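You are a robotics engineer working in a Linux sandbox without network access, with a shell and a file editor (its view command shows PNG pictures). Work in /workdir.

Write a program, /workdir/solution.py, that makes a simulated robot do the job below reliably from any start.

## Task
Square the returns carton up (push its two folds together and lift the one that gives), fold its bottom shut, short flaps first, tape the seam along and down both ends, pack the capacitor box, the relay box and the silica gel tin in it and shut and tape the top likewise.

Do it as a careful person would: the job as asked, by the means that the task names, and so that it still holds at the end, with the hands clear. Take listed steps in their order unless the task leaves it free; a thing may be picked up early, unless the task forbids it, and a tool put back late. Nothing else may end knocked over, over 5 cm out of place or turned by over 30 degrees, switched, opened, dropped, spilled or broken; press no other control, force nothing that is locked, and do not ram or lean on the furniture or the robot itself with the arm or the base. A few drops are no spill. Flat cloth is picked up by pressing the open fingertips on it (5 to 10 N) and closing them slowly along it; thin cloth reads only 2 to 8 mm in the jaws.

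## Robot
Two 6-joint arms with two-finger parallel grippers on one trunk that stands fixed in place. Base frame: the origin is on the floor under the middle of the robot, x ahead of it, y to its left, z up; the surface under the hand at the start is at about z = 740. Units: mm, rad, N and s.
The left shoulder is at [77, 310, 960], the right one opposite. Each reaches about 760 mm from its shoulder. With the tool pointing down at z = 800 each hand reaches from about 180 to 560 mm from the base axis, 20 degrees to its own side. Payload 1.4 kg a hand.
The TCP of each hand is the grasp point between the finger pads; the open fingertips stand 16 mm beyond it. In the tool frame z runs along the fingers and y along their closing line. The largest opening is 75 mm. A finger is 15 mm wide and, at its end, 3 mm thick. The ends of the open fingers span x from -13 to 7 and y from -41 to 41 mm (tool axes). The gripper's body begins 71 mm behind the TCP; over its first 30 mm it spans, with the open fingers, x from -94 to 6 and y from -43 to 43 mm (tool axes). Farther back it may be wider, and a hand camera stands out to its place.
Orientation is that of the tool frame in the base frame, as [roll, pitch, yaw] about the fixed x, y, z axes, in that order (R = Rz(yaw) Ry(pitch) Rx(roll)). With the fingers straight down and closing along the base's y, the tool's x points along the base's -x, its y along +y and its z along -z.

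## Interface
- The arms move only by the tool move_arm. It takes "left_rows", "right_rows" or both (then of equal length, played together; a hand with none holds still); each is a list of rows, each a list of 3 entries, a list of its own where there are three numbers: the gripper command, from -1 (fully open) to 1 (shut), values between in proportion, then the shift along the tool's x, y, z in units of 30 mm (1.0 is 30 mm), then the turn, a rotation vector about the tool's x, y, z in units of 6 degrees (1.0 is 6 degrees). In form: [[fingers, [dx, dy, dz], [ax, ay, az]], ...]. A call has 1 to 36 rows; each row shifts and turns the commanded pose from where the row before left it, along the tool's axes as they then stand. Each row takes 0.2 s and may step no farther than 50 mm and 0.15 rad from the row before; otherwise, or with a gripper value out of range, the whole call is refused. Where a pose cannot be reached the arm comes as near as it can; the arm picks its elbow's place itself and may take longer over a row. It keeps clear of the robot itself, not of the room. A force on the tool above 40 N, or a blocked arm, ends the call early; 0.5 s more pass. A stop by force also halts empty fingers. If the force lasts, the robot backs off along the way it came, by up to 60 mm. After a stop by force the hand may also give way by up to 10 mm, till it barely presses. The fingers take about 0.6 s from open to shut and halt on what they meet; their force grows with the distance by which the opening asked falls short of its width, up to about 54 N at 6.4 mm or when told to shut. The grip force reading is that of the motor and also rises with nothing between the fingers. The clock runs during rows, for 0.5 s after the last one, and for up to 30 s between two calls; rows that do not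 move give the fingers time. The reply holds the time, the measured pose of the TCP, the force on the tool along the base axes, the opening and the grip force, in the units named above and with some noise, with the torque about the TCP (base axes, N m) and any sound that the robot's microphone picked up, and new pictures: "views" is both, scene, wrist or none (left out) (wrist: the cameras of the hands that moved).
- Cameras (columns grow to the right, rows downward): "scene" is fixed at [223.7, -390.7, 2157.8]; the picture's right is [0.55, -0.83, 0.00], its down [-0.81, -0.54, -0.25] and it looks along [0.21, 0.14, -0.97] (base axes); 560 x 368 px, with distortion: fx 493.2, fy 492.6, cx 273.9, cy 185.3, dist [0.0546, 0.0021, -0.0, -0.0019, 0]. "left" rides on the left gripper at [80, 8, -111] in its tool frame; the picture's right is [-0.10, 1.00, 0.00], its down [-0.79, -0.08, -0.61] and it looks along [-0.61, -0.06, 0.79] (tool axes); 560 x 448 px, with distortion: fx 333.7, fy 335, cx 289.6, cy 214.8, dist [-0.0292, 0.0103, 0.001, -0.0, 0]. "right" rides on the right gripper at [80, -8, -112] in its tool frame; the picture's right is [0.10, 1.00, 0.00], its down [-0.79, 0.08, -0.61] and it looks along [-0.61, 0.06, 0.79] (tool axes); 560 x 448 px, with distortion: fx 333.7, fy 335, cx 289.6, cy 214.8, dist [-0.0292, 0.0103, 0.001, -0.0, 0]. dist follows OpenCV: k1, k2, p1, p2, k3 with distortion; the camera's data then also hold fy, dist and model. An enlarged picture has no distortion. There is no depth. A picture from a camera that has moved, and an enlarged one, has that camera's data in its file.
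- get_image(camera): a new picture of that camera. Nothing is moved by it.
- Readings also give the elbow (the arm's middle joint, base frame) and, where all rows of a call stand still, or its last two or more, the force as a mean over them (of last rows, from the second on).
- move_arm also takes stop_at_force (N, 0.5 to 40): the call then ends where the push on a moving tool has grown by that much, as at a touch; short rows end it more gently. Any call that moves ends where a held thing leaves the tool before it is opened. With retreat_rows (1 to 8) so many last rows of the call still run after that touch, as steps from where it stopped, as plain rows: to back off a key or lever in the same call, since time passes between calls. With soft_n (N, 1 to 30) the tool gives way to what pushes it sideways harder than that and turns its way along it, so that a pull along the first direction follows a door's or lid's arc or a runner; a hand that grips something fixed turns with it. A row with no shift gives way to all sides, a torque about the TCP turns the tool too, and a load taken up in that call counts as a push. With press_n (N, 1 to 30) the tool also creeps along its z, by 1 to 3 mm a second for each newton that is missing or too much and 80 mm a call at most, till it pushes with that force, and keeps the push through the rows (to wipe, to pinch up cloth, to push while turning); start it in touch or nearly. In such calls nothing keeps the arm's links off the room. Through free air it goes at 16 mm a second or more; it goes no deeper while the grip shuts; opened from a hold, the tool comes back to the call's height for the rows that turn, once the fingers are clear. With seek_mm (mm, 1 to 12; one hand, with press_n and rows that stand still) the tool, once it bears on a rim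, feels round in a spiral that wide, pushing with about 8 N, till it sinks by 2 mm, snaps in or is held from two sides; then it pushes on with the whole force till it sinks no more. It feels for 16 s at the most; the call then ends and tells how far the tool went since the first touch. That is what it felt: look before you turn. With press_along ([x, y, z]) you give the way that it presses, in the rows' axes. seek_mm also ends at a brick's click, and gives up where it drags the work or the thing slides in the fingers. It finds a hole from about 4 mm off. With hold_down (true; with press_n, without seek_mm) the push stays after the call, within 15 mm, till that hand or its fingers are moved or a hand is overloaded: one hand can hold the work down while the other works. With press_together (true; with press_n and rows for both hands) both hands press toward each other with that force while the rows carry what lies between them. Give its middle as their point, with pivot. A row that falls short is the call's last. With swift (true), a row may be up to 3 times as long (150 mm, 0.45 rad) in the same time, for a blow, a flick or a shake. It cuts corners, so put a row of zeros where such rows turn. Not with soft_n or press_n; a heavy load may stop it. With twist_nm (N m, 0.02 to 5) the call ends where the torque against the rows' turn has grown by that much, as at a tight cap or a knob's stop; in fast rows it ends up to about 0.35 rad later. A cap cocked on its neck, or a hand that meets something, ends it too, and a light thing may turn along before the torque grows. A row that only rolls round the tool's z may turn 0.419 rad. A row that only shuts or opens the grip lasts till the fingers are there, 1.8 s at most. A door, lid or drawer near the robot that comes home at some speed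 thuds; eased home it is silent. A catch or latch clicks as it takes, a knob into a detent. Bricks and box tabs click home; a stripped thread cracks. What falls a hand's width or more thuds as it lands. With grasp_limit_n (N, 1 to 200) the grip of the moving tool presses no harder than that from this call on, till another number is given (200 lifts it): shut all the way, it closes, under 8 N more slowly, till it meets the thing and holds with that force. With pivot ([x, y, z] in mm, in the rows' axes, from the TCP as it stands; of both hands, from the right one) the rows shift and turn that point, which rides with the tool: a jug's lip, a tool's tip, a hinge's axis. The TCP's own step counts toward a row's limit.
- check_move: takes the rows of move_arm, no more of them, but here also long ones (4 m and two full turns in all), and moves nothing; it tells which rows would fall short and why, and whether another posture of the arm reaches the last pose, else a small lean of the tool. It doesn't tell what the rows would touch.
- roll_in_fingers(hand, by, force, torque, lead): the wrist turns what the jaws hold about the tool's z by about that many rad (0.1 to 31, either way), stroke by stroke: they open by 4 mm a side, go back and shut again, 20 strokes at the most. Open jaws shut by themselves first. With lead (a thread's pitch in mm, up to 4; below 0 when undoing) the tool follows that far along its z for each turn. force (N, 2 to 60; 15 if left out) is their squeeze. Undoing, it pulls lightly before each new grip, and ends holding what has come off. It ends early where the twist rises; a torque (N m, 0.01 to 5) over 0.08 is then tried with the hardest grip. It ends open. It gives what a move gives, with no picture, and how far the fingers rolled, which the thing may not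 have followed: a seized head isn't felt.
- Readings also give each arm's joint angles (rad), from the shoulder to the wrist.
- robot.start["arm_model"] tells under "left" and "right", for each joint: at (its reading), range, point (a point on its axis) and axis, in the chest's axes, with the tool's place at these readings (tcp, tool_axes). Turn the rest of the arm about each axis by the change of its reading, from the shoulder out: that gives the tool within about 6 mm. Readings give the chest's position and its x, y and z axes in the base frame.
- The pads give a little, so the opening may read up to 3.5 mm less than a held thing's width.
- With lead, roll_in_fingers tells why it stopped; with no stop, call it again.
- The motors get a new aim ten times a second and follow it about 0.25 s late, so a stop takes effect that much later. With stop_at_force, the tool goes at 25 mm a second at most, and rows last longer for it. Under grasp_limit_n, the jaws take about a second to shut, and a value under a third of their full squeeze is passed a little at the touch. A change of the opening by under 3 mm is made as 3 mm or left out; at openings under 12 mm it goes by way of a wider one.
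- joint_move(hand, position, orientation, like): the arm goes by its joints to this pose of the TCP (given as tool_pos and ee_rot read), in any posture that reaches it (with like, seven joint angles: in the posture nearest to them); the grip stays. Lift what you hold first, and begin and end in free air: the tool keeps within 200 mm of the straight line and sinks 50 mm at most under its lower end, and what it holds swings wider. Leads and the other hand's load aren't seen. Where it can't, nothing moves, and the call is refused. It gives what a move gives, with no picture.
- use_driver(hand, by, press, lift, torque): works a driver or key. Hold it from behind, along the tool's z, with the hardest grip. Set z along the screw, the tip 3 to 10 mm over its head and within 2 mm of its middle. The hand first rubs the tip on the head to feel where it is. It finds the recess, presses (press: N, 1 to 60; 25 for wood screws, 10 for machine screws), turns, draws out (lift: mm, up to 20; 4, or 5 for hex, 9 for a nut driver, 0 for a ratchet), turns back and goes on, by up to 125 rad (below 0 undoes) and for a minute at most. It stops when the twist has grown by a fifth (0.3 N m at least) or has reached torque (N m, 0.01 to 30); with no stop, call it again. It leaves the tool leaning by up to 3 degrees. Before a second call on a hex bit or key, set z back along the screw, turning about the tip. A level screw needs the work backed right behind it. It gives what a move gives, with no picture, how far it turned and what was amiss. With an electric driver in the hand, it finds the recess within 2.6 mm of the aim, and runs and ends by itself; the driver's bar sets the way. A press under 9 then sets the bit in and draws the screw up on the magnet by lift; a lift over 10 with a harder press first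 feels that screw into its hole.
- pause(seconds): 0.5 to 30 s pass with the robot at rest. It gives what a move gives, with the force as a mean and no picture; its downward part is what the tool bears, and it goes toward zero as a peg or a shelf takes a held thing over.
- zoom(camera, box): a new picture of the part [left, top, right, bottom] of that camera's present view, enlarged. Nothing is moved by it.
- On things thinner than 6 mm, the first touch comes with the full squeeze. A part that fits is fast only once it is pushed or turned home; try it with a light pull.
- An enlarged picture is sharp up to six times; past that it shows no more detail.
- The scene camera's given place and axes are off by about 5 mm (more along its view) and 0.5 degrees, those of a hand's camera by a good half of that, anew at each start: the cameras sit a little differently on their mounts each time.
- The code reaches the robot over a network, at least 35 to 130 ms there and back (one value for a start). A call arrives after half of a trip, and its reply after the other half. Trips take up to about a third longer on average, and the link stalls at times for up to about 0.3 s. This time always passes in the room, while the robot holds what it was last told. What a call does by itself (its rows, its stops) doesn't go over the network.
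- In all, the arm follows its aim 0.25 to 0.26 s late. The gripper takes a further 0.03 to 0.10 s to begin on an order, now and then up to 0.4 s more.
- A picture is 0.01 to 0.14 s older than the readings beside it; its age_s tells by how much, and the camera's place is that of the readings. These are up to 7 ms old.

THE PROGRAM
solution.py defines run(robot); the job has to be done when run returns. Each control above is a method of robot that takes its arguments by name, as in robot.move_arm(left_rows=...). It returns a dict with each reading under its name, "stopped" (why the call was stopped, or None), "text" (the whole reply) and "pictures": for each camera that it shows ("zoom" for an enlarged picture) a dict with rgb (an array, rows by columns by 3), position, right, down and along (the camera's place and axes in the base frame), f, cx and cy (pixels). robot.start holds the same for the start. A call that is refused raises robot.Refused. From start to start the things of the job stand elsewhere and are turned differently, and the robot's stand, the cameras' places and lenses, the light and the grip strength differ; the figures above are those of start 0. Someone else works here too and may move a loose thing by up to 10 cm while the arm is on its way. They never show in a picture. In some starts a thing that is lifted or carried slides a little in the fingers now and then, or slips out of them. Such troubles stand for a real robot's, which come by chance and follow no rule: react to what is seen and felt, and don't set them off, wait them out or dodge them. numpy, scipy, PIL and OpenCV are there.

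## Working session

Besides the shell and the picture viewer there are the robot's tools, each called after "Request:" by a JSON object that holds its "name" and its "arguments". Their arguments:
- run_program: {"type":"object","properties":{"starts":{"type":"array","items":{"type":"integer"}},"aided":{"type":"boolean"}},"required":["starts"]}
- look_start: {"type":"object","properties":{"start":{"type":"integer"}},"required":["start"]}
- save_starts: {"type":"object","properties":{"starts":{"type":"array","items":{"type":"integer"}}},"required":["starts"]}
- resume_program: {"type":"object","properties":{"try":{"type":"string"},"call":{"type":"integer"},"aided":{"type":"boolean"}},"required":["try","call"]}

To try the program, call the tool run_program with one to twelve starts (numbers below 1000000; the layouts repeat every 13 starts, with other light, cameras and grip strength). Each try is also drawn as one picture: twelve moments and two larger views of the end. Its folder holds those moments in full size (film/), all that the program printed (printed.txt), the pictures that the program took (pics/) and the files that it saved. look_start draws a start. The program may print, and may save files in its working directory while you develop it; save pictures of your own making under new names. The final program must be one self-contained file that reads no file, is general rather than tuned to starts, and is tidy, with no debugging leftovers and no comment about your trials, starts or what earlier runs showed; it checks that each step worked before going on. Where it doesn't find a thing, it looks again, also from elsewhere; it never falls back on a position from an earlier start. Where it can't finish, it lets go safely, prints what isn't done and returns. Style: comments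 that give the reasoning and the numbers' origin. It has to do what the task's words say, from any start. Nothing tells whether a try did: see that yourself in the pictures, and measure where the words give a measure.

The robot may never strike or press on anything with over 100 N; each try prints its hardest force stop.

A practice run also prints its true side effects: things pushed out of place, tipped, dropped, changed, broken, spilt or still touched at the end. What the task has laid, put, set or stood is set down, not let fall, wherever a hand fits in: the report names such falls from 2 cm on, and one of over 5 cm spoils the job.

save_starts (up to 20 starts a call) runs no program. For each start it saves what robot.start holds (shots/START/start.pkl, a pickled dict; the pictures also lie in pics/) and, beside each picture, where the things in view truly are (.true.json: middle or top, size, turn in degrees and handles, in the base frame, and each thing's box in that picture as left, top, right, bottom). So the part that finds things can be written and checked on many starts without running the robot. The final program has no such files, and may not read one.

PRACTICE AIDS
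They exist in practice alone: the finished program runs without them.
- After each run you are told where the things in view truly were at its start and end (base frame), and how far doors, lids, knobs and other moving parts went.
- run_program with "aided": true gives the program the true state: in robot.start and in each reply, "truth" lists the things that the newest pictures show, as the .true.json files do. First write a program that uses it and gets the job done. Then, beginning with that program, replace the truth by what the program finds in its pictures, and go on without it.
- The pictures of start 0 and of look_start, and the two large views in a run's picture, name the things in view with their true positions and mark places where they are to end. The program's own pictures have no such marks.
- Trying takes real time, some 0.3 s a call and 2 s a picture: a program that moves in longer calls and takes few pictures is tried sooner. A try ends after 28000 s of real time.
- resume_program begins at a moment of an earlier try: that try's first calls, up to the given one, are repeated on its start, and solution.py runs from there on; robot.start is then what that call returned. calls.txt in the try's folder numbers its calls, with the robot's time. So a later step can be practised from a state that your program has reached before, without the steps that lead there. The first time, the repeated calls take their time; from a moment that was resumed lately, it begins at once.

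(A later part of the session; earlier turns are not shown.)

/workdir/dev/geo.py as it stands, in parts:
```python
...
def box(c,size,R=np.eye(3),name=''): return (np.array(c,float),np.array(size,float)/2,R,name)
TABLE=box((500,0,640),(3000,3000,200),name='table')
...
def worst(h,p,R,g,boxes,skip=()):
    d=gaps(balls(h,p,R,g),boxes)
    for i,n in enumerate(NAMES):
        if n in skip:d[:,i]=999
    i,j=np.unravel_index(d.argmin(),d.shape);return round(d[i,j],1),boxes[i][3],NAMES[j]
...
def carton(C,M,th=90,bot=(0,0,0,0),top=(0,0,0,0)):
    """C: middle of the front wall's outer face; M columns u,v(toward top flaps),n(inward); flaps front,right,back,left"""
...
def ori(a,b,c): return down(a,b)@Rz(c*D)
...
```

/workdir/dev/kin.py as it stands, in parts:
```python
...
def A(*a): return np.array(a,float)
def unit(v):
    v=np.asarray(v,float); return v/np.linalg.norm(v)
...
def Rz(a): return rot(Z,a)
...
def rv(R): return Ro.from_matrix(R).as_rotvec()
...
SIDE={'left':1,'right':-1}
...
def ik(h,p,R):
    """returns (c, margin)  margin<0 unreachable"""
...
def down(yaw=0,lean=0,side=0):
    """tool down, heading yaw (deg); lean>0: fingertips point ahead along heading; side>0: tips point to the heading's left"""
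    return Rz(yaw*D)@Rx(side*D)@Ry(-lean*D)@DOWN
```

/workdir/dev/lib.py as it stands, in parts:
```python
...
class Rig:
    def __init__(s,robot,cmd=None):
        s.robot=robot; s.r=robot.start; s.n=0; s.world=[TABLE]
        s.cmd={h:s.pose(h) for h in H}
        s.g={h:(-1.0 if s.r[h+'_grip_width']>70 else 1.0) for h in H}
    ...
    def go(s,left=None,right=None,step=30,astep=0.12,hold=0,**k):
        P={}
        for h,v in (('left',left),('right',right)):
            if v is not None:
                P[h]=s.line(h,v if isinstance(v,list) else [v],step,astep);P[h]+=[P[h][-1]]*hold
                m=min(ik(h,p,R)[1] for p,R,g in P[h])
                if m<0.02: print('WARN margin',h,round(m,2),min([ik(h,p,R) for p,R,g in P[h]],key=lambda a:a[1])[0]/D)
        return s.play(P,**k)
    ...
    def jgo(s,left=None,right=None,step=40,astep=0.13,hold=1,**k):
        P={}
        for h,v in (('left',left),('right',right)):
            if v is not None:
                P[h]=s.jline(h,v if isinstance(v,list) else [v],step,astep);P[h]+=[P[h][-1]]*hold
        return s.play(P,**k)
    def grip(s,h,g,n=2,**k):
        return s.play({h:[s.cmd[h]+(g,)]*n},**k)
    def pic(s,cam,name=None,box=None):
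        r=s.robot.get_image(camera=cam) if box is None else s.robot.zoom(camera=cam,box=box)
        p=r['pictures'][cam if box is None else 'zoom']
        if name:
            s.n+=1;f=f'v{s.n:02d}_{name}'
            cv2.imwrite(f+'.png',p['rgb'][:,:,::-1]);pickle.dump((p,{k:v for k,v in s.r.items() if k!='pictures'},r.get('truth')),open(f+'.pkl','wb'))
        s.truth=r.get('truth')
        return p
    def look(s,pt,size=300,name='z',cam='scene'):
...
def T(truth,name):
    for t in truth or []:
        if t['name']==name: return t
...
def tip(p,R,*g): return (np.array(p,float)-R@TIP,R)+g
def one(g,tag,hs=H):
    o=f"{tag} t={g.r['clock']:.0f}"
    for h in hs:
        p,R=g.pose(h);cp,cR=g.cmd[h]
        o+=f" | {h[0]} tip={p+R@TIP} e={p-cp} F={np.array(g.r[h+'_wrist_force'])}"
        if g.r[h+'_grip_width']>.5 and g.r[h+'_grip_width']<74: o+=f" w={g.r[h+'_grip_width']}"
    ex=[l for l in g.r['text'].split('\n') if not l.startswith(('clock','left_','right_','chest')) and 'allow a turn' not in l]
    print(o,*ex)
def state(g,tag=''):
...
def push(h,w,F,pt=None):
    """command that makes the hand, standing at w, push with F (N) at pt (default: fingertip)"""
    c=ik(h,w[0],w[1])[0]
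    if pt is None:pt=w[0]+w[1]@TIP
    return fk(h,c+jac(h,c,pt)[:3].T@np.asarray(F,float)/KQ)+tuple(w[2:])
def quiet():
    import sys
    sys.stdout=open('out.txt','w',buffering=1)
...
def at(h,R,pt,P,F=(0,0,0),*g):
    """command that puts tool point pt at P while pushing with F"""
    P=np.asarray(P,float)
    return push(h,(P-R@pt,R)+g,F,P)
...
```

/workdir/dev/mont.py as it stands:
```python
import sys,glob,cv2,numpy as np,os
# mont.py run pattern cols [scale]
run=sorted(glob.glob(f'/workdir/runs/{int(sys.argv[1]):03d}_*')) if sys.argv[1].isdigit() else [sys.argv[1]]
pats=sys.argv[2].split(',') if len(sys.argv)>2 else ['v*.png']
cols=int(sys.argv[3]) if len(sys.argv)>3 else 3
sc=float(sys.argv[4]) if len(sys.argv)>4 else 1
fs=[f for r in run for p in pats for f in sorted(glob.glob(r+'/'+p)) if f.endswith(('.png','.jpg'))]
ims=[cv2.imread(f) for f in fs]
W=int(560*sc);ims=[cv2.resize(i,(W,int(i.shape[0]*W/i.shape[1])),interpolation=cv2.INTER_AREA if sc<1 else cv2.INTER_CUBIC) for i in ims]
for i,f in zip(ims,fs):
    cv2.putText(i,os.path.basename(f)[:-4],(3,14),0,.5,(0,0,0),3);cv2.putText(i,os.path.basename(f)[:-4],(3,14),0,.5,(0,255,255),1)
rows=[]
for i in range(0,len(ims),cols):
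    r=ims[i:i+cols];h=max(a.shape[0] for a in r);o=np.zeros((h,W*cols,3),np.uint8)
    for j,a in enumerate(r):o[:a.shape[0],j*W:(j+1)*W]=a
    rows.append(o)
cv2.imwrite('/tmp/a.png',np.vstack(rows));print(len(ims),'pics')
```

View /workdir/runs/012_start6/film.png

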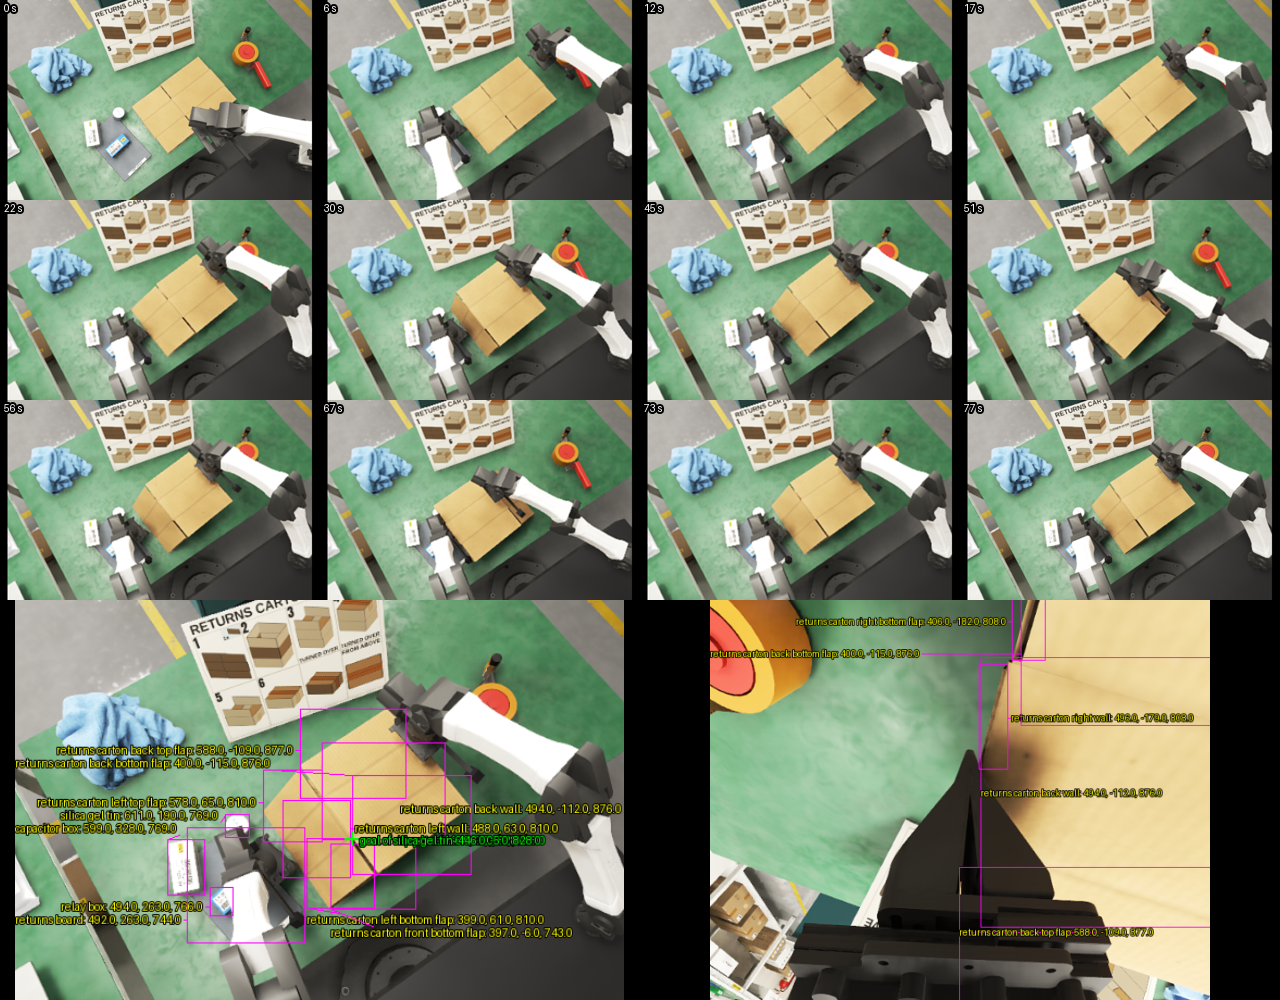

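```bash
cd /workdir; cat runs/012_start6/solution.py; cat runs/012_start6/out.txt | cut -c1-220
```

```text
import sys; sys.path.insert(0,'/workdir/dev')
from lib import *
def run(robot):
    quiet()
    g=Rig(robot)
    def frame():
        t=T(state(g),'returns carton');return A(*t['centre'][:2],740),t['yaw']+90
    g.jgo(right=(A(300,-450,950),down(-20),1),left=(A(300,250,950),down(0),1))
    C,yaw=frame()
    u=Rz((yaw-90)*D)@X;v=np.cross(Z,u)
    P=lambda a,b,c:C+a*u+b*v+c*Z
    RL=down(yaw,5,-33);RR=down(yaw,10,-13)
    PT=A(-3,5,7)
    g.jgo(left=tip(P(-130,0,120),RL,1),right=tip(P(305,0,120),RR,1),hold=2)
    L=lambda f:push('left',tip(P(-123,0,2),RL),f*u-4*Z)
    def Rr(z,f,du=0):
        c=A(290+du,z);d=unit(c-A(-120,0))
        return at('right',RR,PT,P(c[0],0,c[1]),-f*(d[0]*u+d[1]*Z))
    z=12
    g.go(left=tip(P(-132,0,4),RL),right=Rr(z+4,0,12),hold=1,step=15)
    g.go(left=L(0),right=Rr(z,0,0),hold=1,step=4)
    g.go(left=L(4),right=Rr(z,7,0),hold=1,step=4);one(g,'touch')
    g.look(P(290,0,10),120,'s')
    for f in (12,17,22,28):
        g.go(left=L(f*.8),right=Rr(z+20,f),hold=1,step=6);one(g,f);t=state(g)
        if T(t,'returns carton left wall')['now']>4:break
    else: return
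    C,yaw=frame()
    def arc(a,f):
        c=A(117+167*np.cos(a*D),3+167*np.sin(a*D));d=unit(c-A(-120,0));c=c+d*3
        return at('right',RR,PT,P(c[0],0,c[1]),-f*(d[0]*u+d[1]*Z))
    for a,f in ((14,12),(20,10),(30,9),(45,8),(60,8),(75,8),(90,8)):
        g.go(left=L(f*.5),right=arc(a,f),hold=1,step=6);one(g,a);state(g)
    for top in (90,100,110):
        g.go(right=[arc(a,8) for a in range(70,top+1,10)],hold=3,step=8);one(g,top);state(g,'bent')
        g.look(P(85,0,50),450,'s')
        g.go(right=[arc(a,2) for a in range(top,45,-10)],hold=1,step=8);one(g,top);state(g,'free')
        robot.pause(seconds=3);state(g,'3 s later')
   STATE  C=[491.0, -7.0, 742.0] yaw=-85.0 tilt=0 LW=2
touch t=12 | l tip=[477.5 113.8 741.9] e=[-0.7  2.5  0.6] F=[-0.5  2.3  3.1] | r tip=[ 517.4 -294.3  743.3] e=[  0.4 -15.7   2.3] F=[-0.3 -5.6  0.5]
12 t=14 | l tip=[477.  112.  742.6] e=[ 0.8 13.8 -7. ] F=[1.5 9.  1.5] | r tip=[ 518.2 -291.1  760.7] e=[  3.  -29.7   1.3] F=[  3.4 -10.4   0. ]
   STATE  C=[491.0, -5.0, 747.0] yaw=-85.0 tilt=2 LW=2
17 t=16 | l tip=[475.6 111.2 742.9] e=[  1.1  21.8 -12.9] F=[ 1.1 12.5  4. ] | r tip=[ 517.5 -288.7  760.8] e=[  4.3 -44.4   1.7] F=[  3.7 -13.9   0.4]
   STATE  C=[490.0, -4.0, 747.0] yaw=-85.0 tilt=2 LW=2
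22 t=17 | l tip=[472.  111.3 743.1] e=[ -0.5  30.5 -19.1] F=[-1.6 16.7  1.9] | r tip=[ 518.1 -283.6  761.7] e=[  7.3 -56.5   1.8] F=[  1.5 -19.9   1.7]
   STATE  C=[487.0, -3.0, 742.0] yaw=-84.0 tilt=0 LW=8
   STATE  C=[487.0, -3.0, 742.0] yaw=-84.0 tilt=0 LW=8
14 t=19 | l tip=[470.2 119.  741.5] e=[-3.2  8.4 -2.6] F=[0.9 7.  6.6] | r tip=[ 513.1 -281.1  772.9] e=[  2.9 -31.6   1.8] F=[  3.3 -10.2   0.3]
   STATE  C=[484.0, 1.0, 742.0] yaw=-85.0 tilt=0 LW=12
20 t=21 | l tip=[470.3 119.7 741.6] e=[-3.5  6.7 -1.1] F=[-0.2  7.3  4.7] | r tip=[ 512.3 -278.1  789.5] e=[  2.1 -26.9   1.3] F=[ 1.9 -8.3 -1. ]
   STATE  C=[484.0, 2.0, 744.0] yaw=-85.0 tilt=1 LW=15
30 t=22 | l tip=[470.3 119.9 741.5] e=[-3.6  5.8 -0.6] F=[1.2 4.9 5.9] | r tip=[ 510.1 -265.7  817. ] e=[  1.1 -23.2   2.3] F=[ 0.3 -7.2  1.2]
   STATE  C=[484.0, 2.0, 742.0] yaw=-85.0 tilt=0 LW=28
45 t=25 | l tip=[470.5 120.1 741.5] e=[-3.6  4.7  0.2] F=[-2.7  3.7  4.6] | r tip=[ 507.7 -240.6  852.8] e=[  1.3 -20.7   3.3] F=[-0.1 -6.5  2.6]
   STATE  C=[484.0, 2.0, 742.0] yaw=-85.0 tilt=0 LW=43
60 t=27 | l tip=[470.5 120.1 741.5] e=[-3.6  4.7  0.2] F=[-2.4  4.7  3.7] | r tip=[ 503.8 -205.9  881.9] e=[  1.1 -19.9   5.8] F=[ 0.7 -6.9  5.8]
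   STATE  C=[484.0, 1.0, 742.0] yaw=-85.0 tilt=0 LW=58
75 t=30 | l tip=[470.5 120.1 741.5] e=[-3.6  4.7  0.2] F=[-2.5  4.3  4.2] | r tip=[ 499.8 -165.5  900.6] e=[  1.3 -18.7   7.9] F=[-1.6 -5.7  8.4]
   STATE  C=[484.0, 0.0, 743.0] yaw=-85.0 tilt=0 LW=74
90 t=32 | l tip=[470.5 120.1 741.5] e=[-3.6  4.7  0.2] F=[-1.7  4.4  4.9] | r tip=[ 498.7 -106.   899.4] e=[ 4.5 -1.9  1.3] F=[-4.4 -3.  -0.7]
   STATE  C=[486.0, 0.0, 743.0] yaw=-84.0 tilt=1 LW=96
90 t=37 | l tip=[470.5 120.1 741.5] e=[-3.6  4.7  0.2] F=[-1.7  4.7  4.5] | r tip=[ 497.6 -105.3  898.6] e=[ 3.5 -1.4  0.5] F=[-3.2 -2.9 -0.9]
   STATE bent C=[485.0, 0.0, 745.0] yaw=-84.0 tilt=1 LW=96
90 t=42 | l tip=[470.5 120.  741.5] e=[-3.6  4.6  0.2] F=[-1.   3.9  4.8] | r tip=[ 506.7 -231.3  861.6] e=[-1.2 -2.  -1.3] F=[ 2.  -0.2  0.4]
   STATE free C=[485.0, 1.0, 742.0] yaw=-84.0 tilt=0 LW=50 RW=50
   STATE 3 s later C=[485.0, 1.0, 742.0] yaw=-84.0 tilt=0 LW=50 RW=50
WARN margin right -0.09 [ 29.4  68.   13.9  93.2 -10.2  23.8]
100 t=51 | l tip=[470.9 120.2 741.4] e=[-3.2  4.7  0.2] F=[-0.9  4.3  2.6] | r tip=[530.7 -66.9 897.1] e=[38.8  9.3  1.3] F=[-5.  -5.8 -2.3]
   STATE bent C=[512.0, -35.0, 748.0] yaw=-78.0 tilt=2 KTF=-1 LTF=4 LW=121 RW=121
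WARN margin right -0.11 [ 28.9  67.7  13.8  94.2 -14.4  22.5]
100 t=56 | l tip=[473.9 117.5 742.1] e=[-0.4  2.1  0.7] F=[-0.7  0.7  1.2] | r tip=[ 506.  -230.7  862.3] e=[-2.  -1.4 -0.6] F=[2.5 0.4 0.8]
   STATE free C=[492.0, -13.0, 742.0] yaw=-85.0 tilt=0 KTF=-1 FBF=1 LTF=1 LW=60 RW=60
   STATE 3 s later C=[492.0, -13.0, 742.0] yaw=-85.0 tilt=0 KTF=-1 FBF=1 LTF=1 LW=60 RW=60
WARN margin right -0.09 [ 29.4  68.   13.9  93.2 -10.2  23.8]
110 t=67 | l tip=[474.9 119.6 741.5] e=[0.6 4.1 0.2] F=[-0.7  5.   3. ] | r tip=[520.1 -44.9 884.9] e=[38.6  9.8 -0. ] F=[ 2.  -2.  -1.4]
   STATE bent C=[502.0, -49.0, 753.0] yaw=-86.0 tilt=5 KTF=-1 FBF=2 LTF=2 LW=135 RW=135
WARN margin right -0.11 [ 28.9  67.7  13.8  94.2 -14.4  22.5]
110 t=73 | l tip=[473.7 117.1 741.8] e=[-0.6  1.8  0.4] F=[1.  0.6 2.1] | r tip=[ 507.5 -234.1  865.5] e=[-0.5 -4.6  2.6] F=[ 1.8 -0.9  2.9]
   STATE free C=[491.0, -4.0, 742.0] yaw=-88.0 tilt=0 KTF=-1 FBF=1 LTF=1 LW=50 RW=50
   STATE 3 s later C=[491.0, -4.0, 742.0] yaw=-88.0 tilt=0 KTF=-1 FBF=1 LTF=1 LW=50 RW=50
```

```bash
cd /workdir; cat runs/021_start6/out.txt | cut -c1-260 | head -24; cat > /tmp/s1.py <<'E'
import sys; sys.path.insert(0,'/workdir/dev')
from lib import *
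BODY=[box((52,0,800),(246,840,186),name='bar')]
for C in (A(480,-142,740),A(484,0,740),A(430,-250,740)):
  yaw=0;u=Rz((yaw-90)*D)@X;v=np.cross(Z,u);M=np.column_stack([u,v,Z])
  for h in H:
    s=-SIDE[h]
    bx=[b for b in carton(C,M) if b[3]!=('L' if h=='left' else 'R')+'BF']+[TABLE]+BODY
    print(C,h)
    for n in (85,105):
      o=[]
      for lean in (30,40,50,60,70):
        R=down(yaw,lean);p=C+M@A(118*s,-112,n+2)
        o.append((lean,round(ik(h,p,R)[1],2),worst(h,p,R,0,bx)))
      print(n,o)
E
python3 /tmp/s1.py | sed 's/np.float64//g'
```

```text
corner t=32 | l tip=[470.7 120.4 741.6] e=[-3.4  5.   0.3] F=[-2.1  5.   4. ] | r tip=[ 497.8 -149.1  915.5] e=[ -3.3 -11.7   9.7] F=[ 0.8 -0.3  6.4]
   STATE  C=[484.0, 0.0, 743.0] yaw=-85.0 tilt=0 LW=79 RW=79
   STATE  C=[483.0, 38.0, 768.0] yaw=-85.0 tilt=13 LW=79 RW=79
roof t=39 | l tip=[469.5  89.6 898.1] e=[1.3 0.5 1. ] F=[-2.4  0.9  0.1] | r tip=[ 499.6 -138.5  905.8] e=[-1.6 -1.9  0.5] F=[ 1.1  0.3 -0.3]
   STATE  C=[483.0, 44.0, 766.0] yaw=-85.0 tilt=12 LW=18 RW=18
   STATE  C=[483.0, 44.0, 766.0] yaw=-85.0 tilt=12 LW=18 RW=18
pre t=46 | l tip=[469.7  89.5 898.3] e=[1.5 0.4 1.2] F=[-0.9 -0.7  0.1] | r tip=[ 369.2 -184.2  840.5] e=[-0.6  0.4  0.5] F=[0.2 0.5 0.4]
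   STATE  C=[483.0, 44.0, 766.0] yaw=-85.0 tilt=12 LW=18 RW=18
STOPPED ["right hand out of reach, approached as far as the arm can: row 1 (row 1: the arm would meet the robot's body; short by 11.0 mm and 0.0 rad)", 'the right forearm leant on something, up to 17 N']
STOPPED ["right hand out of reach, approached as far as the arm can: row 1 (row 1: the arm would meet the robot's body; short by 12.0 mm and 0.0 rad)", 'the right forearm leant on something, up to 12 N']
30 t=47 | r tip=[ 370.  -179.5  839.9] e=[0. 0. 0.] F=[-0.5 -1.7  3. ] right hand out of reach, approached as far as the arm can: row 1 (row 1: the arm would meet the robot's body; short by 12.0 mm and 0.0 rad) the right forearm leant on something, up to 12 N
   STATE bent C=[483.0, 44.0, 766.0] yaw=-85.0 tilt=12 LW=18 RW=18
STOPPED ["right hand out of reach, approached as far as the arm can: row 5 (row 5: the arm would meet the robot's body; short by 8.0 mm and 0.0 rad)", 'the right forearm leant on something, up to 15 N']
   STATE free C=[483.0, 44.0, 766.0] yaw=-85.0 tilt=12 LW=18 RW=18
STOPPED ["right hand out of reach, approached as far as the arm can: row 1 (row 1: the arm would meet the robot's body; short by 12.0 mm and 0.0 rad)"]
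60 t=50 | r tip=[ 378.9 -108.   823.2] e=[0. 0. 0.] F=[ 0.1  1.2 -1.2] right hand out of reach, approached as far as the arm can: row 1 (row 1: the arm would meet the robot's body; short by 12.0 mm and 0.0 rad)
   STATE bent C=[483.0, 44.0, 766.0] yaw=-85.0 tilt=12 LW=18 RW=18
STOPPED ["right hand out of reach, approached as far as the arm can: row 5 (row 5: the arm would meet the robot's body; short by 4.0 mm and 0.0 rad)"]
   STATE free C=[502.0, 44.0, 746.0] yaw=-93.0 tilt=2 LW=17 RW=17
STOPPED ["right hand out of reach, approached as far as the arm can: row 1 (row 1: the arm would meet the robot's body; short by 11.0 mm and 0.0 rad)"]
90 t=52 | r tip=[ 375.1 -111.6  825.3] e=[0. 0. 0.] F=[ 0.6  0.2 -1.5] right hand out of reach, approached as far as the arm can: row 1 (row 1: the arm would meet the robot's body; short by 11.0 mm and 0.0 rad)
   STATE bent C=[502.0, 44.0, 746.0] yaw=-93.0 tilt=2 LW=17 RW=17
STOPPED ["right hand out of reach, approached as far as the arm can: row 9 (row 9: the arm would meet the robot's body; short by 3.0 mm and 0.0 rad)"]
   STATE free C=[509.0, 46.0, 746.0] yaw=-95.0 tilt=2 LW=17
[ 480. -142.  740.] left
85 [(30, (0.65), ((-7.5), 'KBF', 'plate')), (40, (0.79), ((-9.0), 'KBF', 'plate')), (50, (0.84), ((-6.5), 'KBF', 'plate')), (60, (0.69), ((0.7), 'KBF', 'f3')), (70, (0.55), ((3.1), 'KBF', 'f3'))]
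105 [(30, (0.62), ((-11.5), 'KBF', 'f3')), (40, (0.76), ((-9.9), 'KBF', 'f3')), (50, (0.84), ((-6.6), 'KBF', 'f3')), (60, (0.69), ((-4.7), 'KBF', 'f3')), (70, (0.55), ((-4.0), 'KBF', 'f3'))]
[ 480. -142.  740.] right
85 [(30, (0.6), ((-7.5), 'KBF', 'plate')), (40, (0.42), ((-9.0), 'KBF', 'plate')), (50, (0.25), ((-6.5), 'KBF', 'plate')), (60, (0.1), ((0.7), 'KBF', 'f3')), (70, (-0.01), ((3.1), 'KBF', 'f3'))]
105 [(30, (0.64), ((-11.5), 'KBF', 'f3')), (40, (0.46), ((-9.9), 'KBF', 'f3')), (50, (0.28), ((-6.6), 'KBF', 'f3')), (60, (0.12), ((-4.7), 'KBF', 'f3')), (70, (-0.01), ((-4.0), 'KBF', 'f3'))]
[484.   0. 740.] left
85 [(30, (0.86), ((-7.5), 'KBF', 'plate')), (40, (0.7), ((-9.0), 'KBF', 'plate')), (50, (0.55), ((-6.5), 'KBF', 'plate')), (60, (0.42), ((0.7), 'KBF', 'f3')), (70, (0.32), ((3.1), 'KBF', 'f3'))]
105 [(30, (0.9), ((-11.5), 'KBF', 'f3')), (40, (0.73), ((-9.9), 'KBF', 'f3')), (50, (0.58), ((-6.6), 'KBF', 'f3')), (60, (0.44), ((-4.7), 'KBF', 'f3')), (70, (0.32), ((-4.0), 'KBF', 'f3'))]
[484.   0. 740.] right
85 [(30, (0.86), ((-7.5), 'KBF', 'plate')), (40, (0.7), ((-9.0), 'KBF', 'plate')), (50, (0.55), ((-6.5), 'KBF', 'plate')), (60, (0.42), ((0.7), 'KBF', 'f3')), (70, (0.32), ((3.1), 'KBF', 'f3'))]
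105 [(30, (0.9), ((-11.5), 'KBF', 'f3')), (40, (0.73), ((-9.9), 'KBF', 'f3')), (50, (0.58), ((-6.6), 'KBF', 'f3')), (60, (0.44), ((-4.7), 'KBF', 'f3')), (70, (0.32), ((-4.0), 'KBF', 'f3'))]
[ 430. -250.  740.] left
85 [(30, (0.3), ((-8.2), 'bar', 'cam')), (40, (0.4), ((-16.6), 'bar', 'cam')), (50, (0.49), ((-20.6), 'bar', 'cam')), (60, (0.56), ((-20.3), 'bar', 'cam')), (70, (0.4), ((-15.7), 'bar', 'cam'))]
105 [(30, (0.28), ((-11.5), 'KBF', 'f3')), (40, (0.37), ((-16.6), 'bar', 'cam')), (50, (0.47), ((-20.6), 'bar', 'cam')), (60, (0.55), ((-20.3), 'bar', 'cam')), (70, (0.4), ((-15.7), 'bar', 'cam'))]
[ 430. -250.  740.] right
85 [(30, (0.44), ((-8.2), 'bar', 'cam')), (40, (0.28), ((-16.6), 'bar', 'cam')), (50, (0.11), ((-20.6), 'bar', 'cam')), (60, (-0.04), ((-20.3), 'bar', 'cam')), (70, (-0.17), ((-15.7), 'bar', 'cam'))]
105 [(30, (0.49), ((-11.5), 'KBF', 'f3')), (40, (0.32), ((-16.6), 'bar', 'cam')), (50, (0.16), ((-20.6), 'bar', 'cam')), (60, (-0.0), ((-20.3), 'bar', 'cam')), (70, (-0.14), ((-15.7), 'bar', 'cam'))]
```

```bash
cd /workdir; cat >> dev/geo.py <<'E'
BODY=[box((52,0,800),(246,840,186),name='bar')]
E
sed -i 's/s.world=\[TABLE\]/s.world=[TABLE]+BODY/' dev/lib.py
cat > solution.py <<'E'
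import sys; sys.path.insert(0,'/workdir/dev')
from lib import *
def run(robot):
    quiet()
    g=Rig(robot)
    def frame():
        t=T(state(g),'returns carton');return A(*t['centre'][:2],740),t['yaw']+90
    g.jgo(right=(A(300,-450,950),down(-20),1),left=(A(300,250,950),down(0),1))
    C,yaw=frame()
    u=Rz((yaw-90)*D)@X;v=np.cross(Z,u)
    P=lambda a,b,c:C+a*u+b*v+c*Z
    RL=down(yaw,5,-33);RR=down(yaw,10,-20)
    PT=A(-3,5,6)
    g.jgo(left=tip(P(-130,0,120),RL,1),right=tip(P(305,0,120),RR,1),hold=2)
    L=lambda f:push('left',tip(P(-123,0,2),RL),f*u-4*Z)
    def Rr(z,f,du=0):
        c=A(290+du,z);d=unit(c-A(-120,0))
        return at('right',RR,PT,P(c[0],0,c[1]),-f*(d[0]*u+d[1]*Z))
    z=12
    g.go(left=tip(P(-132,0,4),RL),right=Rr(z+4,0,12),hold=1,step=15)
    g.go(left=L(0),right=Rr(z,0,0),hold=1,step=4)
    g.go(left=L(4),right=Rr(z,7,0),hold=1,step=4);one(g,'touch')
    for f in (12,17,22,28):
        g.go(left=L(f*.8),right=Rr(z+20,f),hold=1,step=6);one(g,f);t=state(g)
        if T(t,'returns carton left wall')['now']>4:break
    else: return
    C,yaw=frame()
    def arc(a,f):
        c=A(117+167*np.cos(a*D),3+167*np.sin(a*D));d=unit(c-A(-120,0));c=c+d*3
        return at('right',RR,PT,P(c[0],0,c[1]),-f*(d[0]*u+d[1]*Z))
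    for a,f in ((14,12),(20,10),(30,9),(45,7),(60,5),(75,3),(88,1)):
        g.go(left=L(f*.5),right=arc(a,f),hold=1,step=8);one(g,a);state(g)
    g.go(left=[tip(P(-145,0,5),RL),tip(P(-150,0,80),RL)],step=20,hold=1);C,yaw=frame()
    RP=down(yaw,45)
    g.jgo(left=[(P(-170,-100,170),RP,-.5),(P(-118,-165,90),RP,-.5)]);state(g,'pre')
    g.go(left=[(P(-118,-112,62),RP,-.5)],step=15,hold=1);one(g,'in');state(g)
    g.grip('left',1,grasp_limit_n=4);one(g,'pinch');state(g)
    g.go(right=[at('right',RR,PT,P(150,0,180))],step=15,hold=1);state(g,'right off')
    g.jgo(right=[(P(190,-100,190),RP,-.5),(P(118,-165,90),RP,-.5)]);state(g,'pre')
    g.go(right=[(P(118,-112,62),RP,-.5)],step=15,hold=1);one(g,'in');state(g)
    g.grip('right',1,grasp_limit_n=4);one(g,'pinch');state(g)
    g.look(P(0,0,50),500,'s')
    r=np.hypot(248,62);a0=np.arctan2(62,248)
    for ph in (15,30,45,60,75,90):
        R=down(yaw,45-ph/3);b=-112+ph*.8;z=r*np.sin(a0+ph*D) if ph<76 else r+8
        g.go(left=(P(-118,b,z),R),right=(P(118,b,z),R),step=15,hold=1);one(g,ph);state(g)
    g.look(P(0,0,150),500,'s')
    g.go(left=(P(-118,b,246),R),right=(P(118,b,246),R),step=5,hold=1);one(g,'down');state(g)
    g.go(left=(None,None,-1),right=(None,None,-1),hold=4);state(g,'open')
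    g.look(P(0,0,150),500,'s')
E
```

```text
(no output)
```

Request:
{"name": "run_program", "arguments": {"starts": [12], "aided": true}}

```text
start 12: the program ran to its end; ended at 17 s after 14 calls; force stops 0; side effects: w carton back is still touched; picture: runs/022_start12/film.png
truly, at the start (base frame, mm): returns carton middle [480.0, -142.0, 742.0], turned -91.0 degrees; capacitor box middle [714.0, 235.0, 765.0], turned -141.0 degrees; returns carton inside top [435.0, -142.0, 828.0], turned -91.0 degrees; relay box middle [562.0, 145.0, 766.0], turned -66.0 degrees; silica gel tin middle [528.0, 26.0, 768.0], turned 131.0 degrees; returns carton front bottom flap middle [386.0, -141.0, 742.0], turned to 0.0 degrees (shut 90.0, open 0.0); returns carton left bottom flap middle [390.0, -106.0, 749.0], turned to 0.0 degrees (shut 90.0, open 0.0); returns carton back bottom flap middle [384.0, -311.0, 752.0], turned to 0.0 degrees (shut 90.0, open 0.0); returns carton left wall middle [480.0, -107.0, 749.0], turned to 2.0 degrees (shut 90.0, open 0.0); returns carton back wall middle [478.0, -312.0, 752.0], turned to 178.0 degrees (shut 90.0, open 0.0); returns carton front top flap middle [573.0, -143.0, 742.0], turned to 0.0 degrees (shut 90.0, open 0.0); returns carton left top flap middle [570.0, -108.0, 749.0], turned to 0.0 degrees (shut 90.0, open 0.0); returns carton back top flap middle [571.0, -313.0, 752.0], turned to 0.0 degrees (shut 90.0, open 0.0)
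truly, at the end (base frame, mm): capacitor box middle [721.0, 239.0, 765.0], turned -145.0 degrees; returns carton inside top [422.0, -67.0, 831.0], turned -87.0 degrees; relay box middle [558.0, 168.0, 766.0], turned -74.0 degrees; silica gel tin middle [536.0, 76.0, 772.0], turned 140.0 degrees; returns carton left wall middle [465.0, -28.0, 752.0], turned to 2.0 degrees (shut 90.0, open 0.0); returns carton right wall middle [476.0, -268.0, 744.0], turned to 2.0 degrees (shut 90.0, open 0.0); returns carton left bottom flap middle [375.0, -33.0, 752.0], turned to 0.0 degrees (shut 90.0, open 0.0); returns carton front bottom flap middle [373.0, -68.0, 744.0], turned to 0.0 degrees (shut 90.0, open 0.0); returns carton left top flap middle [554.0, -24.0, 751.0], turned to 0.1 degrees (shut 90.0, open 0.0); returns carton front top flap middle [560.0, -59.0, 744.0], turned to 0.0 degrees (shut 90.0, open 0.0); returns carton right bottom flap middle [387.0, -273.0, 744.0], turned to -0.0 degrees (shut 90.0, open 0.0); returns carton back wall middle [475.0, -233.0, 751.0], turned to 178.0 degrees (shut 90.0, open 0.0); returns carton back bottom flap middle [381.0, -238.0, 751.0], turned to 0.0 degrees (shut 90.0, open 0.0); returns carton back top flap middle [568.0, -229.0, 751.0], turned to 0.0 degrees (shut 90.0, open 0.0); red tape gun middle [537.0, -572.0, 769.0], turned -4.0 degrees; returns board middle [556.0, 168.0, 744.0], turned -74.0 degrees
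truly, parts that move: returns carton front bottom flap turns from 90 (shut) to 0 (open) degrees: 0 at the start, 0 to 0 on the way, 0 at the end; returns carton left bottom flap turns from 90 (shut) to 0 (open) degrees: 0 at the start, 0 to 0 on the way, 0 at the end; returns carton back bottom flap turns from 90 (shut) to 0 (open) degrees: 0 at the start, 0 to 0 on the way, 0 at the end; returns carton left wall turns from 90 (shut) to 0 (open) degrees: 2 at the start, 2 to 2 on the way, 2 at the end; returns carton back wall turns from 90 (shut) to 0 (open) degrees: 178 at the start, 178 to 178 on the way, 178 at the end; returns carton front top flap turns from 90 (shut) to 0 (open) degrees: 0 at the start, 0 to 0 on the way, 0 at the end; returns carton left top flap turns from 90 (shut) to 0 (open) degrees: 0 at the start, 0 to 0.1 on the way, 0.1 at the end; returns carton back top flap turns from 90 (shut) to 0 (open) degrees: 0 at the start, 0 to 0 on the way, 0 at the end
```

```bash
cd /workdir; cut -c1-200 runs/022_*/out.txt
```

```text
   STATE  C=[480.0, -142.0, 742.0] yaw=-91.0 tilt=0 LW=2
touch t=11 | l tip=[494.  -34.8 756.6] e=[ 14.1 -11.   15. ] F=[-1.5  0.7 10.5] | r tip=[ 478.4 -433.9  743.8] e=[ -0.5 -15.2   5.5] F=[-1.5 -4.8  4.3]
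12 t=13 | l tip=[477.9 -38.7 753.6] e=[ 3.  -2.2  3.9] F=[-1.2  0.9  2.7] | r tip=[ 479.8 -402.5  753.2] e=[-0.3 -1.7 -0.9] F=[-0.5 -0.2 -0.3]
   STATE  C=[478.0, -107.0, 742.0] yaw=-90.0 tilt=0 LW=2
17 t=14 | l tip=[472.  -45.4 755.8] e=[ 0.6  0.1 -0.2] F=[-1.1  0.9  0.2] | r tip=[ 481.5 -394.5  752.8] e=[  0.6 -10.    1.2] F=[ 0.7 -5.  -1. ]
   STATE  C=[479.0, -100.0, 742.0] yaw=-90.0 tilt=0 LW=2
22 t=15 | l tip=[468.1 -53.3 760.9] e=[ 0.3  0.9 -2. ] F=[ 2.3  0.1 -1.5] | r tip=[ 482.6 -377.5  751.2] e=[  1.3 -10.2   1.2] F=[-2.2 -3.4  2.2]
   STATE  C=[474.0, -84.0, 742.0] yaw=-89.0 tilt=0 LW=2
28 t=17 | l tip=[464.2 -63.2 770.4] e=[ 1.1  1.2 -1.1] F=[ 1.6 -0.8 -0.4] | r tip=[ 482.4 -356.6  749. ] e=[ 1.1 -9.9 -0.4] F=[-2.6 -1.9 -0.2]
   STATE  C=[466.0, -63.0, 744.0] yaw=-87.0 tilt=1 LW=2
```

```bash
cd /workdir; python3 dev/mont.py 22 'film/00*,film/07*,film/11*' 3 .8
```

```text
3 pics
```

View /tmp/a.png

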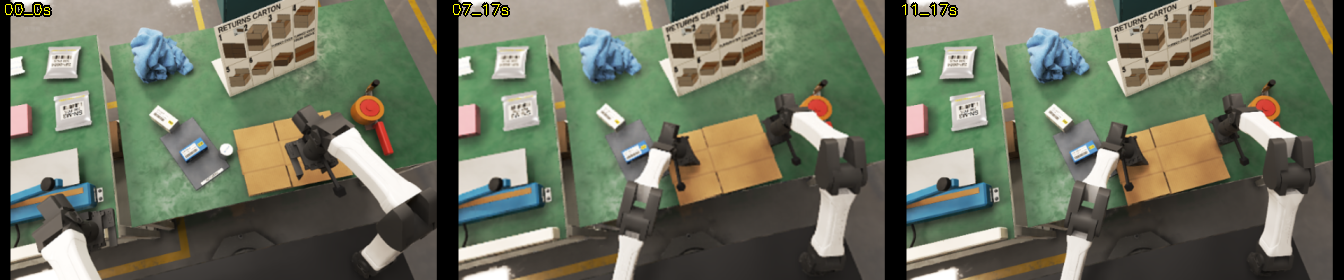

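Request:
{"name": "run_program", "arguments": {"starts": [5], "aided": true}}

```text
start 5: the program ran to its end; ended at 33 s after 31 calls; force stops 0; side effects: w carton right is still touched; picture: runs/023_start5/film.png
truly, at the start (base frame, mm): returns carton middle [468.0, -130.0, 742.0], turned -85.0 degrees; capacitor box middle [630.0, 83.0, 769.0], turned -83.0 degrees; returns carton inside top [424.0, -133.0, 828.0], turned -85.0 degrees; relay box middle [538.0, 147.0, 766.0], turned -92.0 degrees; silica gel tin middle [425.0, 216.0, 771.0], turned 142.0 degrees; returns carton left bottom flap middle [376.0, -102.0, 749.0], turned to 0.0 degrees (shut 90.0, open 0.0); returns carton front bottom flap middle [375.0, -137.0, 742.0], turned to 0.0 degrees (shut 90.0, open 0.0); returns carton left wall middle [466.0, -95.0, 749.0], turned to 2.0 degrees (shut 90.0, open 0.0); returns carton back bottom flap middle [389.0, -306.0, 752.0], turned to 0.0 degrees (shut 90.0, open 0.0); returns carton back wall middle [482.0, -299.0, 752.0], turned to 178.0 degrees (shut 90.0, open 0.0); returns carton left top flap middle [555.0, -87.0, 749.0], turned to 0.0 degrees (shut 90.0, open 0.0); returns carton front top flap middle [562.0, -122.0, 742.0], turned to 0.0 degrees (shut 90.0, open 0.0); returns carton back top flap middle [576.0, -291.0, 752.0], turned to 0.0 degrees (shut 90.0, open 0.0); returns board middle [536.0, 147.0, 744.0], turned -92.0 degrees
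truly, at the end (base frame, mm): returns carton middle [469.0, -118.0, 742.0], turned -84.0 degrees; capacitor box middle [630.0, 83.0, 769.0], turned -83.0 degrees; relay box middle [538.0, 147.0, 766.0], turned -92.0 degrees; silica gel tin middle [425.0, 216.0, 771.0], turned 142.0 degrees; returns carton left wall middle [457.0, -4.0, 829.0], turned to 85.2 degrees (shut 90.0, open 0.0); returns carton right wall middle [483.0, -246.0, 828.0], turned to 85.2 degrees (shut 90.0, open 0.0); returns carton left bottom flap middle [367.0, -14.0, 829.0], turned to 0.0 degrees (shut 90.0, open 0.0); returns carton left top flap middle [546.0, 6.0, 829.0], turned to 0.0 degrees (shut 90.0, open 0.0); returns carton back wall middle [470.0, -132.0, 915.0], turned to 94.8 degrees (shut 90.0, open 0.0); returns carton right bottom flap middle [393.0, -256.0, 828.0], turned to 0.3 degrees (shut 90.0, open 0.0); returns carton back bottom flap middle [377.0, -142.0, 915.0], turned to 0.0 degrees (shut 90.0, open 0.0); returns board middle [536.0, 147.0, 744.0], turned -92.0 degrees; returns carton back top flap middle [564.0, -122.0, 915.0], turned to 0.0 degrees (shut 90.0, open 0.0); returns carton front bottom flap middle [376.0, -128.0, 742.0], turned to 0.6 degrees (shut 90.0, open 0.0); returns carton front top flap middle [562.0, -108.0, 742.0], turned to 0.0 degrees (shut 90.0, open 0.0); red tape gun middle [549.0, -589.0, 769.0], turned 5.0 degrees
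truly, parts that move: returns carton left bottom flap turns from 90 (shut) to 0 (open) degrees: 0 at the start, 0 to 0 on the way, 0 at the end; returns carton front bottom flap turns from 90 (shut) to 0 (open) degrees: 0 at the start, 0 to 0.6 on the way, 0.6 at the end; returns carton left wall turns from 90 (shut) to 0 (open) degrees: 2 at the start, 2 to 86.4 on the way, 85.2 at the end; returns carton back bottom flap turns from 90 (shut) to 0 (open) degrees: 0 at the start, 0 to 0 on the way, 0 at the end; returns carton back wall turns from 90 (shut) to 0 (open) degrees: 178 at the start, 93.6 to 178 on the way, 94.8 at the end; returns carton left top flap turns from 90 (shut) to 0 (open) degrees: 0 at the start, 0 to 0 on the way, 0 at the end; returns carton front top flap turns from 90 (shut) to 0 (open) degrees: 0 at the start, 0 to 0 on the way, 0 at the end; returns carton back top flap turns from 90 (shut) to 0 (open) degrees: 0 at the start, 0 to 0 on the way, 0 at the end
```

```bash
cd /workdir; cut -c1-200 runs/023_*/out.txt; python3 dev/mont.py 23 'v*.png' 3 .8
```

```text
   STATE  C=[468.0, -130.0, 742.0] yaw=-85.0 tilt=0 LW=2
touch t=11 | l tip=[453.6  -3.3 750.4] e=[-1.4  7.4  9.5] F=[-1.2 14.3 21. ] | r tip=[ 496.8 -416.8  741.5] e=[  0.5 -11.8   3.5] F=[ 0.8 -3.6  2.6]
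12 t=13 | l tip=[453.   -4.7 751.3] e=[ 0.3 18.2  2. ] F=[-1.9 17.7 19.5] | r tip=[ 500.  -410.9  755.8] e=[  4.  -22.1   1.8] F=[ 1.  -7.9 -0.9]
   STATE  C=[468.0, -118.0, 747.0] yaw=-84.0 tilt=1 LW=2
17 t=14 | l tip=[452.6  -6.  751.8] e=[ 1.8 25.1 -3.7] F=[-0.1 21.6 20. ] | r tip=[ 503.2 -407.9  758.1] e=[  7.9 -35.1   6.8] F=[ -0.3 -13.    1.1]
   STATE  C=[469.0, -118.0, 748.0] yaw=-84.0 tilt=2 LW=2
22 t=16 | l tip=[451.9  -6.7 752.5] e=[ 3.2 32.2 -9.5] F=[ 0.2 23.3 19.7] | r tip=[ 503.3 -406.3  757.1] e=[  9.  -49.5   7.6] F=[  2.7 -16.5   0.4]
   STATE  C=[469.0, -118.0, 747.0] yaw=-84.0 tilt=2 LW=2
28 t=18 | l tip=[451.1  -8.4 752.9] e=[  5.2  39.6 -17.1] F=[ 2.1 26.6 17.6] | r tip=[ 508.5 -403.   756.1] e=[ 15.9 -65.5   7.4] F=[  4.5 -21.7   0.8]
   STATE  C=[471.0, -117.0, 743.0] yaw=-83.0 tilt=1 LW=7
   STATE  C=[471.0, -117.0, 743.0] yaw=-83.0 tilt=1 LW=7
14 t=20 | l tip=[454.7  -1.  752. ] e=[-2.4  1.5  7.9] F=[ 0.2  6.4 12.3] | r tip=[ 507.7 -403.8  774.7] e=[  9.6 -35.7   8.6] F=[  2.2 -13.4   0.4]
   STATE  C=[470.0, -118.0, 743.0] yaw=-83.0 tilt=0 LW=13
20 t=22 | l tip=[454.8  -0.8 751.8] e=[-2.7 -0.3  9.1] F=[ 1.1  7.8 15.3] | r tip=[ 504.6 -400.2  791.4] e=[  7.1 -30.9   7.4] F=[  1.4 -11.9   1. ]
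   STATE  C=[469.0, -118.0, 743.0] yaw=-84.0 tilt=0 LW=19
30 t=23 | l tip=[454.9  -0.4 751.3] e=[-2.9 -1.   9.3] F=[ 0.9  6.6 14.1] | r tip=[ 503.  -388.5  818.8] e=[  6.8 -28.5   7.7] F=[  1.2 -10.5   2.8]
   STATE  C=[469.0, -118.0, 743.0] yaw=-84.0 tilt=0 LW=29
45 t=26 | l tip=[455.2  -0.  751.2] e=[-2.9 -2.8 10.7] F=[ 0.3  5.2 12.4] | r tip=[ 499.7 -362.6  854.5] e=[  6.1 -22.6   7.1] F=[ 0.4 -7.2  3.8]
   STATE  C=[469.0, -118.0, 743.0] yaw=-84.0 tilt=0 LW=44
60 t=28 | l tip=[455.4   0.4 751. ] e=[-3.  -4.6 11.9] F=[-2.6  5.8 11.8] | r tip=[ 494.7 -328.7  882.6] e=[  4.4 -16.8   6.6] F=[-1.3 -5.5  2.7]
   STATE  C=[469.0, -118.0, 743.0] yaw=-84.0 tilt=1 LW=60
75 t=30 | l tip=[455.4   0.6 751. ] e=[-3.3 -6.7 13.3] F=[ 0.8  3.4 14.1] | r tip=[ 489.9 -291.   900.3] e=[  3.  -12.8   5.3] F=[-1.3 -3.7  2.3]
   STATE  C=[469.0, -119.0, 743.0] yaw=-84.0 tilt=1 LW=74
88 t=31 | l tip=[455.6   0.9 750.8] e=[-3.5 -8.6 14.5] F=[ 0.3  3.7 13.2] | r tip=[ 485.9 -256.4  907.2] e=[ 1.8 -9.2  4.1] F=[-1.5 -3.3  3.7]
   STATE  C=[469.0, -119.0, 744.0] yaw=-84.0 tilt=1 LW=86
   STATE  C=[469.0, -118.0, 742.0] yaw=-84.0 tilt=0 LW=85
COLLIDES left (np.float64(-42.8), 'bar', 'cam')Traceback (most recent call last):
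  File "/workdir/dev/mont.py", line 17, in <module>
    cv2.imwrite('/tmp/a.png',np.vstack(rows));print(len(ims),'pics')
                             ~~~~~~~~~^^^^^^
    return _nx.concatenate(arrs, 0, dtype=dtype, casting=casting)
           ~~~~~~~~~~~~~~~^^^^^^^^^^^^^^^^^^^^^^^^^^^^^^^^^^^^^^^
ValueError: need at least one array to concatenate
```

```bash
cd /workdir; cat > solution.py <<'E'
import sys; sys.path.insert(0,'/workdir/dev')
from lib import *
def run(robot):
    quiet()
    g=Rig(robot)
    g.jgo(right=(A(300,-450,950),down(-20),1),left=(A(400,150,950),down(0),1))
    def chk(h,pts):
        p0,R0=g.cmd[h];rows=[]
        for p,R in pts:
            rows.append([1.,(R0.T@(p-p0)/30).tolist(),(rv(R0.T@R)/(6*D)).tolist()]);p0,R0=p,R
        return robot.check_move(**{h+'_rows':rows})['text']
    first=True
    for y,z,lean in ((0,802,45),(-100,802,45),(100,802,45),(0,780,45),(0,850,45),(0,880,45),(0,802,60),(0,802,30),(0,800,0),(0,760,0),(0,860,0),(-100,760,0),(100,760,0),(-100,830,70)):
        R=down(0,lean);xs=list(range(400,150,-8))
        t=chk('left',[(A(400,y,z),R)]+[(A(x,y,z),R) for x in xs])
        t=' '.join(l for l in t.split('\n') if not l.startswith(('clock','left_','right_','chest')))
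        print(y,z,lean,t[:330 if first else 200]);first=False
    g.jgo(left=(A(330,330,900),ori(-90,60,0)));g.pic('left','b')
E
```

```text
(no output)
```

Request:
{"name": "run_program", "arguments": {"starts": [5]}}

```text
start 5: the program ran to its end; ended at 8 s after 17 calls; force stops 0; side effects: none; picture: runs/024_start5/film.png
truly, at the start (base frame, mm): returns carton middle [468.0, -130.0, 742.0], turned -85.0 degrees; capacitor box middle [630.0, 83.0, 769.0], turned -83.0 degrees; returns carton inside top [424.0, -133.0, 828.0], turned -85.0 degrees; relay box middle [538.0, 147.0, 766.0], turned -92.0 degrees; silica gel tin middle [425.0, 216.0, 771.0], turned 142.0 degrees; returns carton left bottom flap middle [376.0, -102.0, 749.0], turned to 0.0 degrees (shut 90.0, open 0.0); returns carton front bottom flap middle [375.0, -137.0, 742.0], turned to 0.0 degrees (shut 90.0, open 0.0); returns carton left wall middle [466.0, -95.0, 749.0], turned to 2.0 degrees (shut 90.0, open 0.0); returns carton back bottom flap middle [389.0, -306.0, 752.0], turned to 0.0 degrees (shut 90.0, open 0.0); returns carton back wall middle [482.0, -299.0, 752.0], turned to 178.0 degrees (shut 90.0, open 0.0); returns carton left top flap middle [555.0, -87.0, 749.0], turned to 0.0 degrees (shut 90.0, open 0.0); returns carton front top flap middle [562.0, -122.0, 742.0], turned to 0.0 degrees (shut 90.0, open 0.0); returns carton back top flap middle [576.0, -291.0, 752.0], turned to 0.0 degrees (shut 90.0, open 0.0); returns board middle [536.0, 147.0, 744.0], turned -92.0 degrees
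truly, at the end (base frame, mm): returns carton middle [468.0, -130.0, 742.0], turned -85.0 degrees; capacitor box middle [630.0, 83.0, 769.0], turned -83.0 degrees; returns carton inside top [424.0, -133.0, 828.0], turned -85.0 degrees; relay box middle [538.0, 147.0, 766.0], turned -92.0 degrees; silica gel tin middle [425.0, 216.0, 771.0], turned 142.0 degrees; returns carton back bottom flap middle [389.0, -306.0, 752.0], turned to 0.0 degrees (shut 90.0, open 0.0); returns carton back wall middle [482.0, -299.0, 752.0], turned to 178.0 degrees (shut 90.0, open 0.0); returns board middle [536.0, 147.0, 744.0], turned -92.0 degrees; red tape gun middle [549.0, -589.0, 769.0], turned 5.0 degrees; returns carton back top flap middle [576.0, -291.0, 752.0], turned to 0.0 degrees (shut 90.0, open 0.0); returns carton front bottom flap middle [375.0, -137.0, 742.0], turned to 0.0 degrees (shut 90.0, open 0.0); returns carton left bottom flap middle [376.0, -102.0, 749.0], turned to 0.0 degrees (shut 90.0, open 0.0); returns carton left wall middle [466.0, -95.0, 749.0], turned to 2.0 degrees (shut 90.0, open 0.0)
truly, parts that move: returns carton left bottom flap turns from 90 (shut) to 0 (open) degrees: 0 at the start, 0 to 0 on the way, 0 at the end; returns carton front bottom flap turns from 90 (shut) to 0 (open) degrees: 0 at the start, 0 to 0 on the way, 0 at the end; returns carton left wall turns from 90 (shut) to 0 (open) degrees: 2 at the start, 2 to 2 on the way, 2 at the end; returns carton back bottom flap turns from 90 (shut) to 0 (open) degrees: 0 at the start, 0 to 0 on the way, 0 at the end; returns carton back wall turns from 90 (shut) to 0 (open) degrees: 178 at the start, 178 to 178 on the way, 178 at the end; returns carton left top flap turns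 from 90 (shut) to 0 (open) degrees: 0 at the start, 0 to 0 on the way, 0 at the end; returns carton front top flap turns from 90 (shut) to 0 (open) degrees: 0 at the start, 0 to 0 on the way, 0 at the end; returns carton back top flap turns from 90 (shut) to 0 (open) degrees: 0 at the start, 0 to 0 on the way, 0 at the end
```

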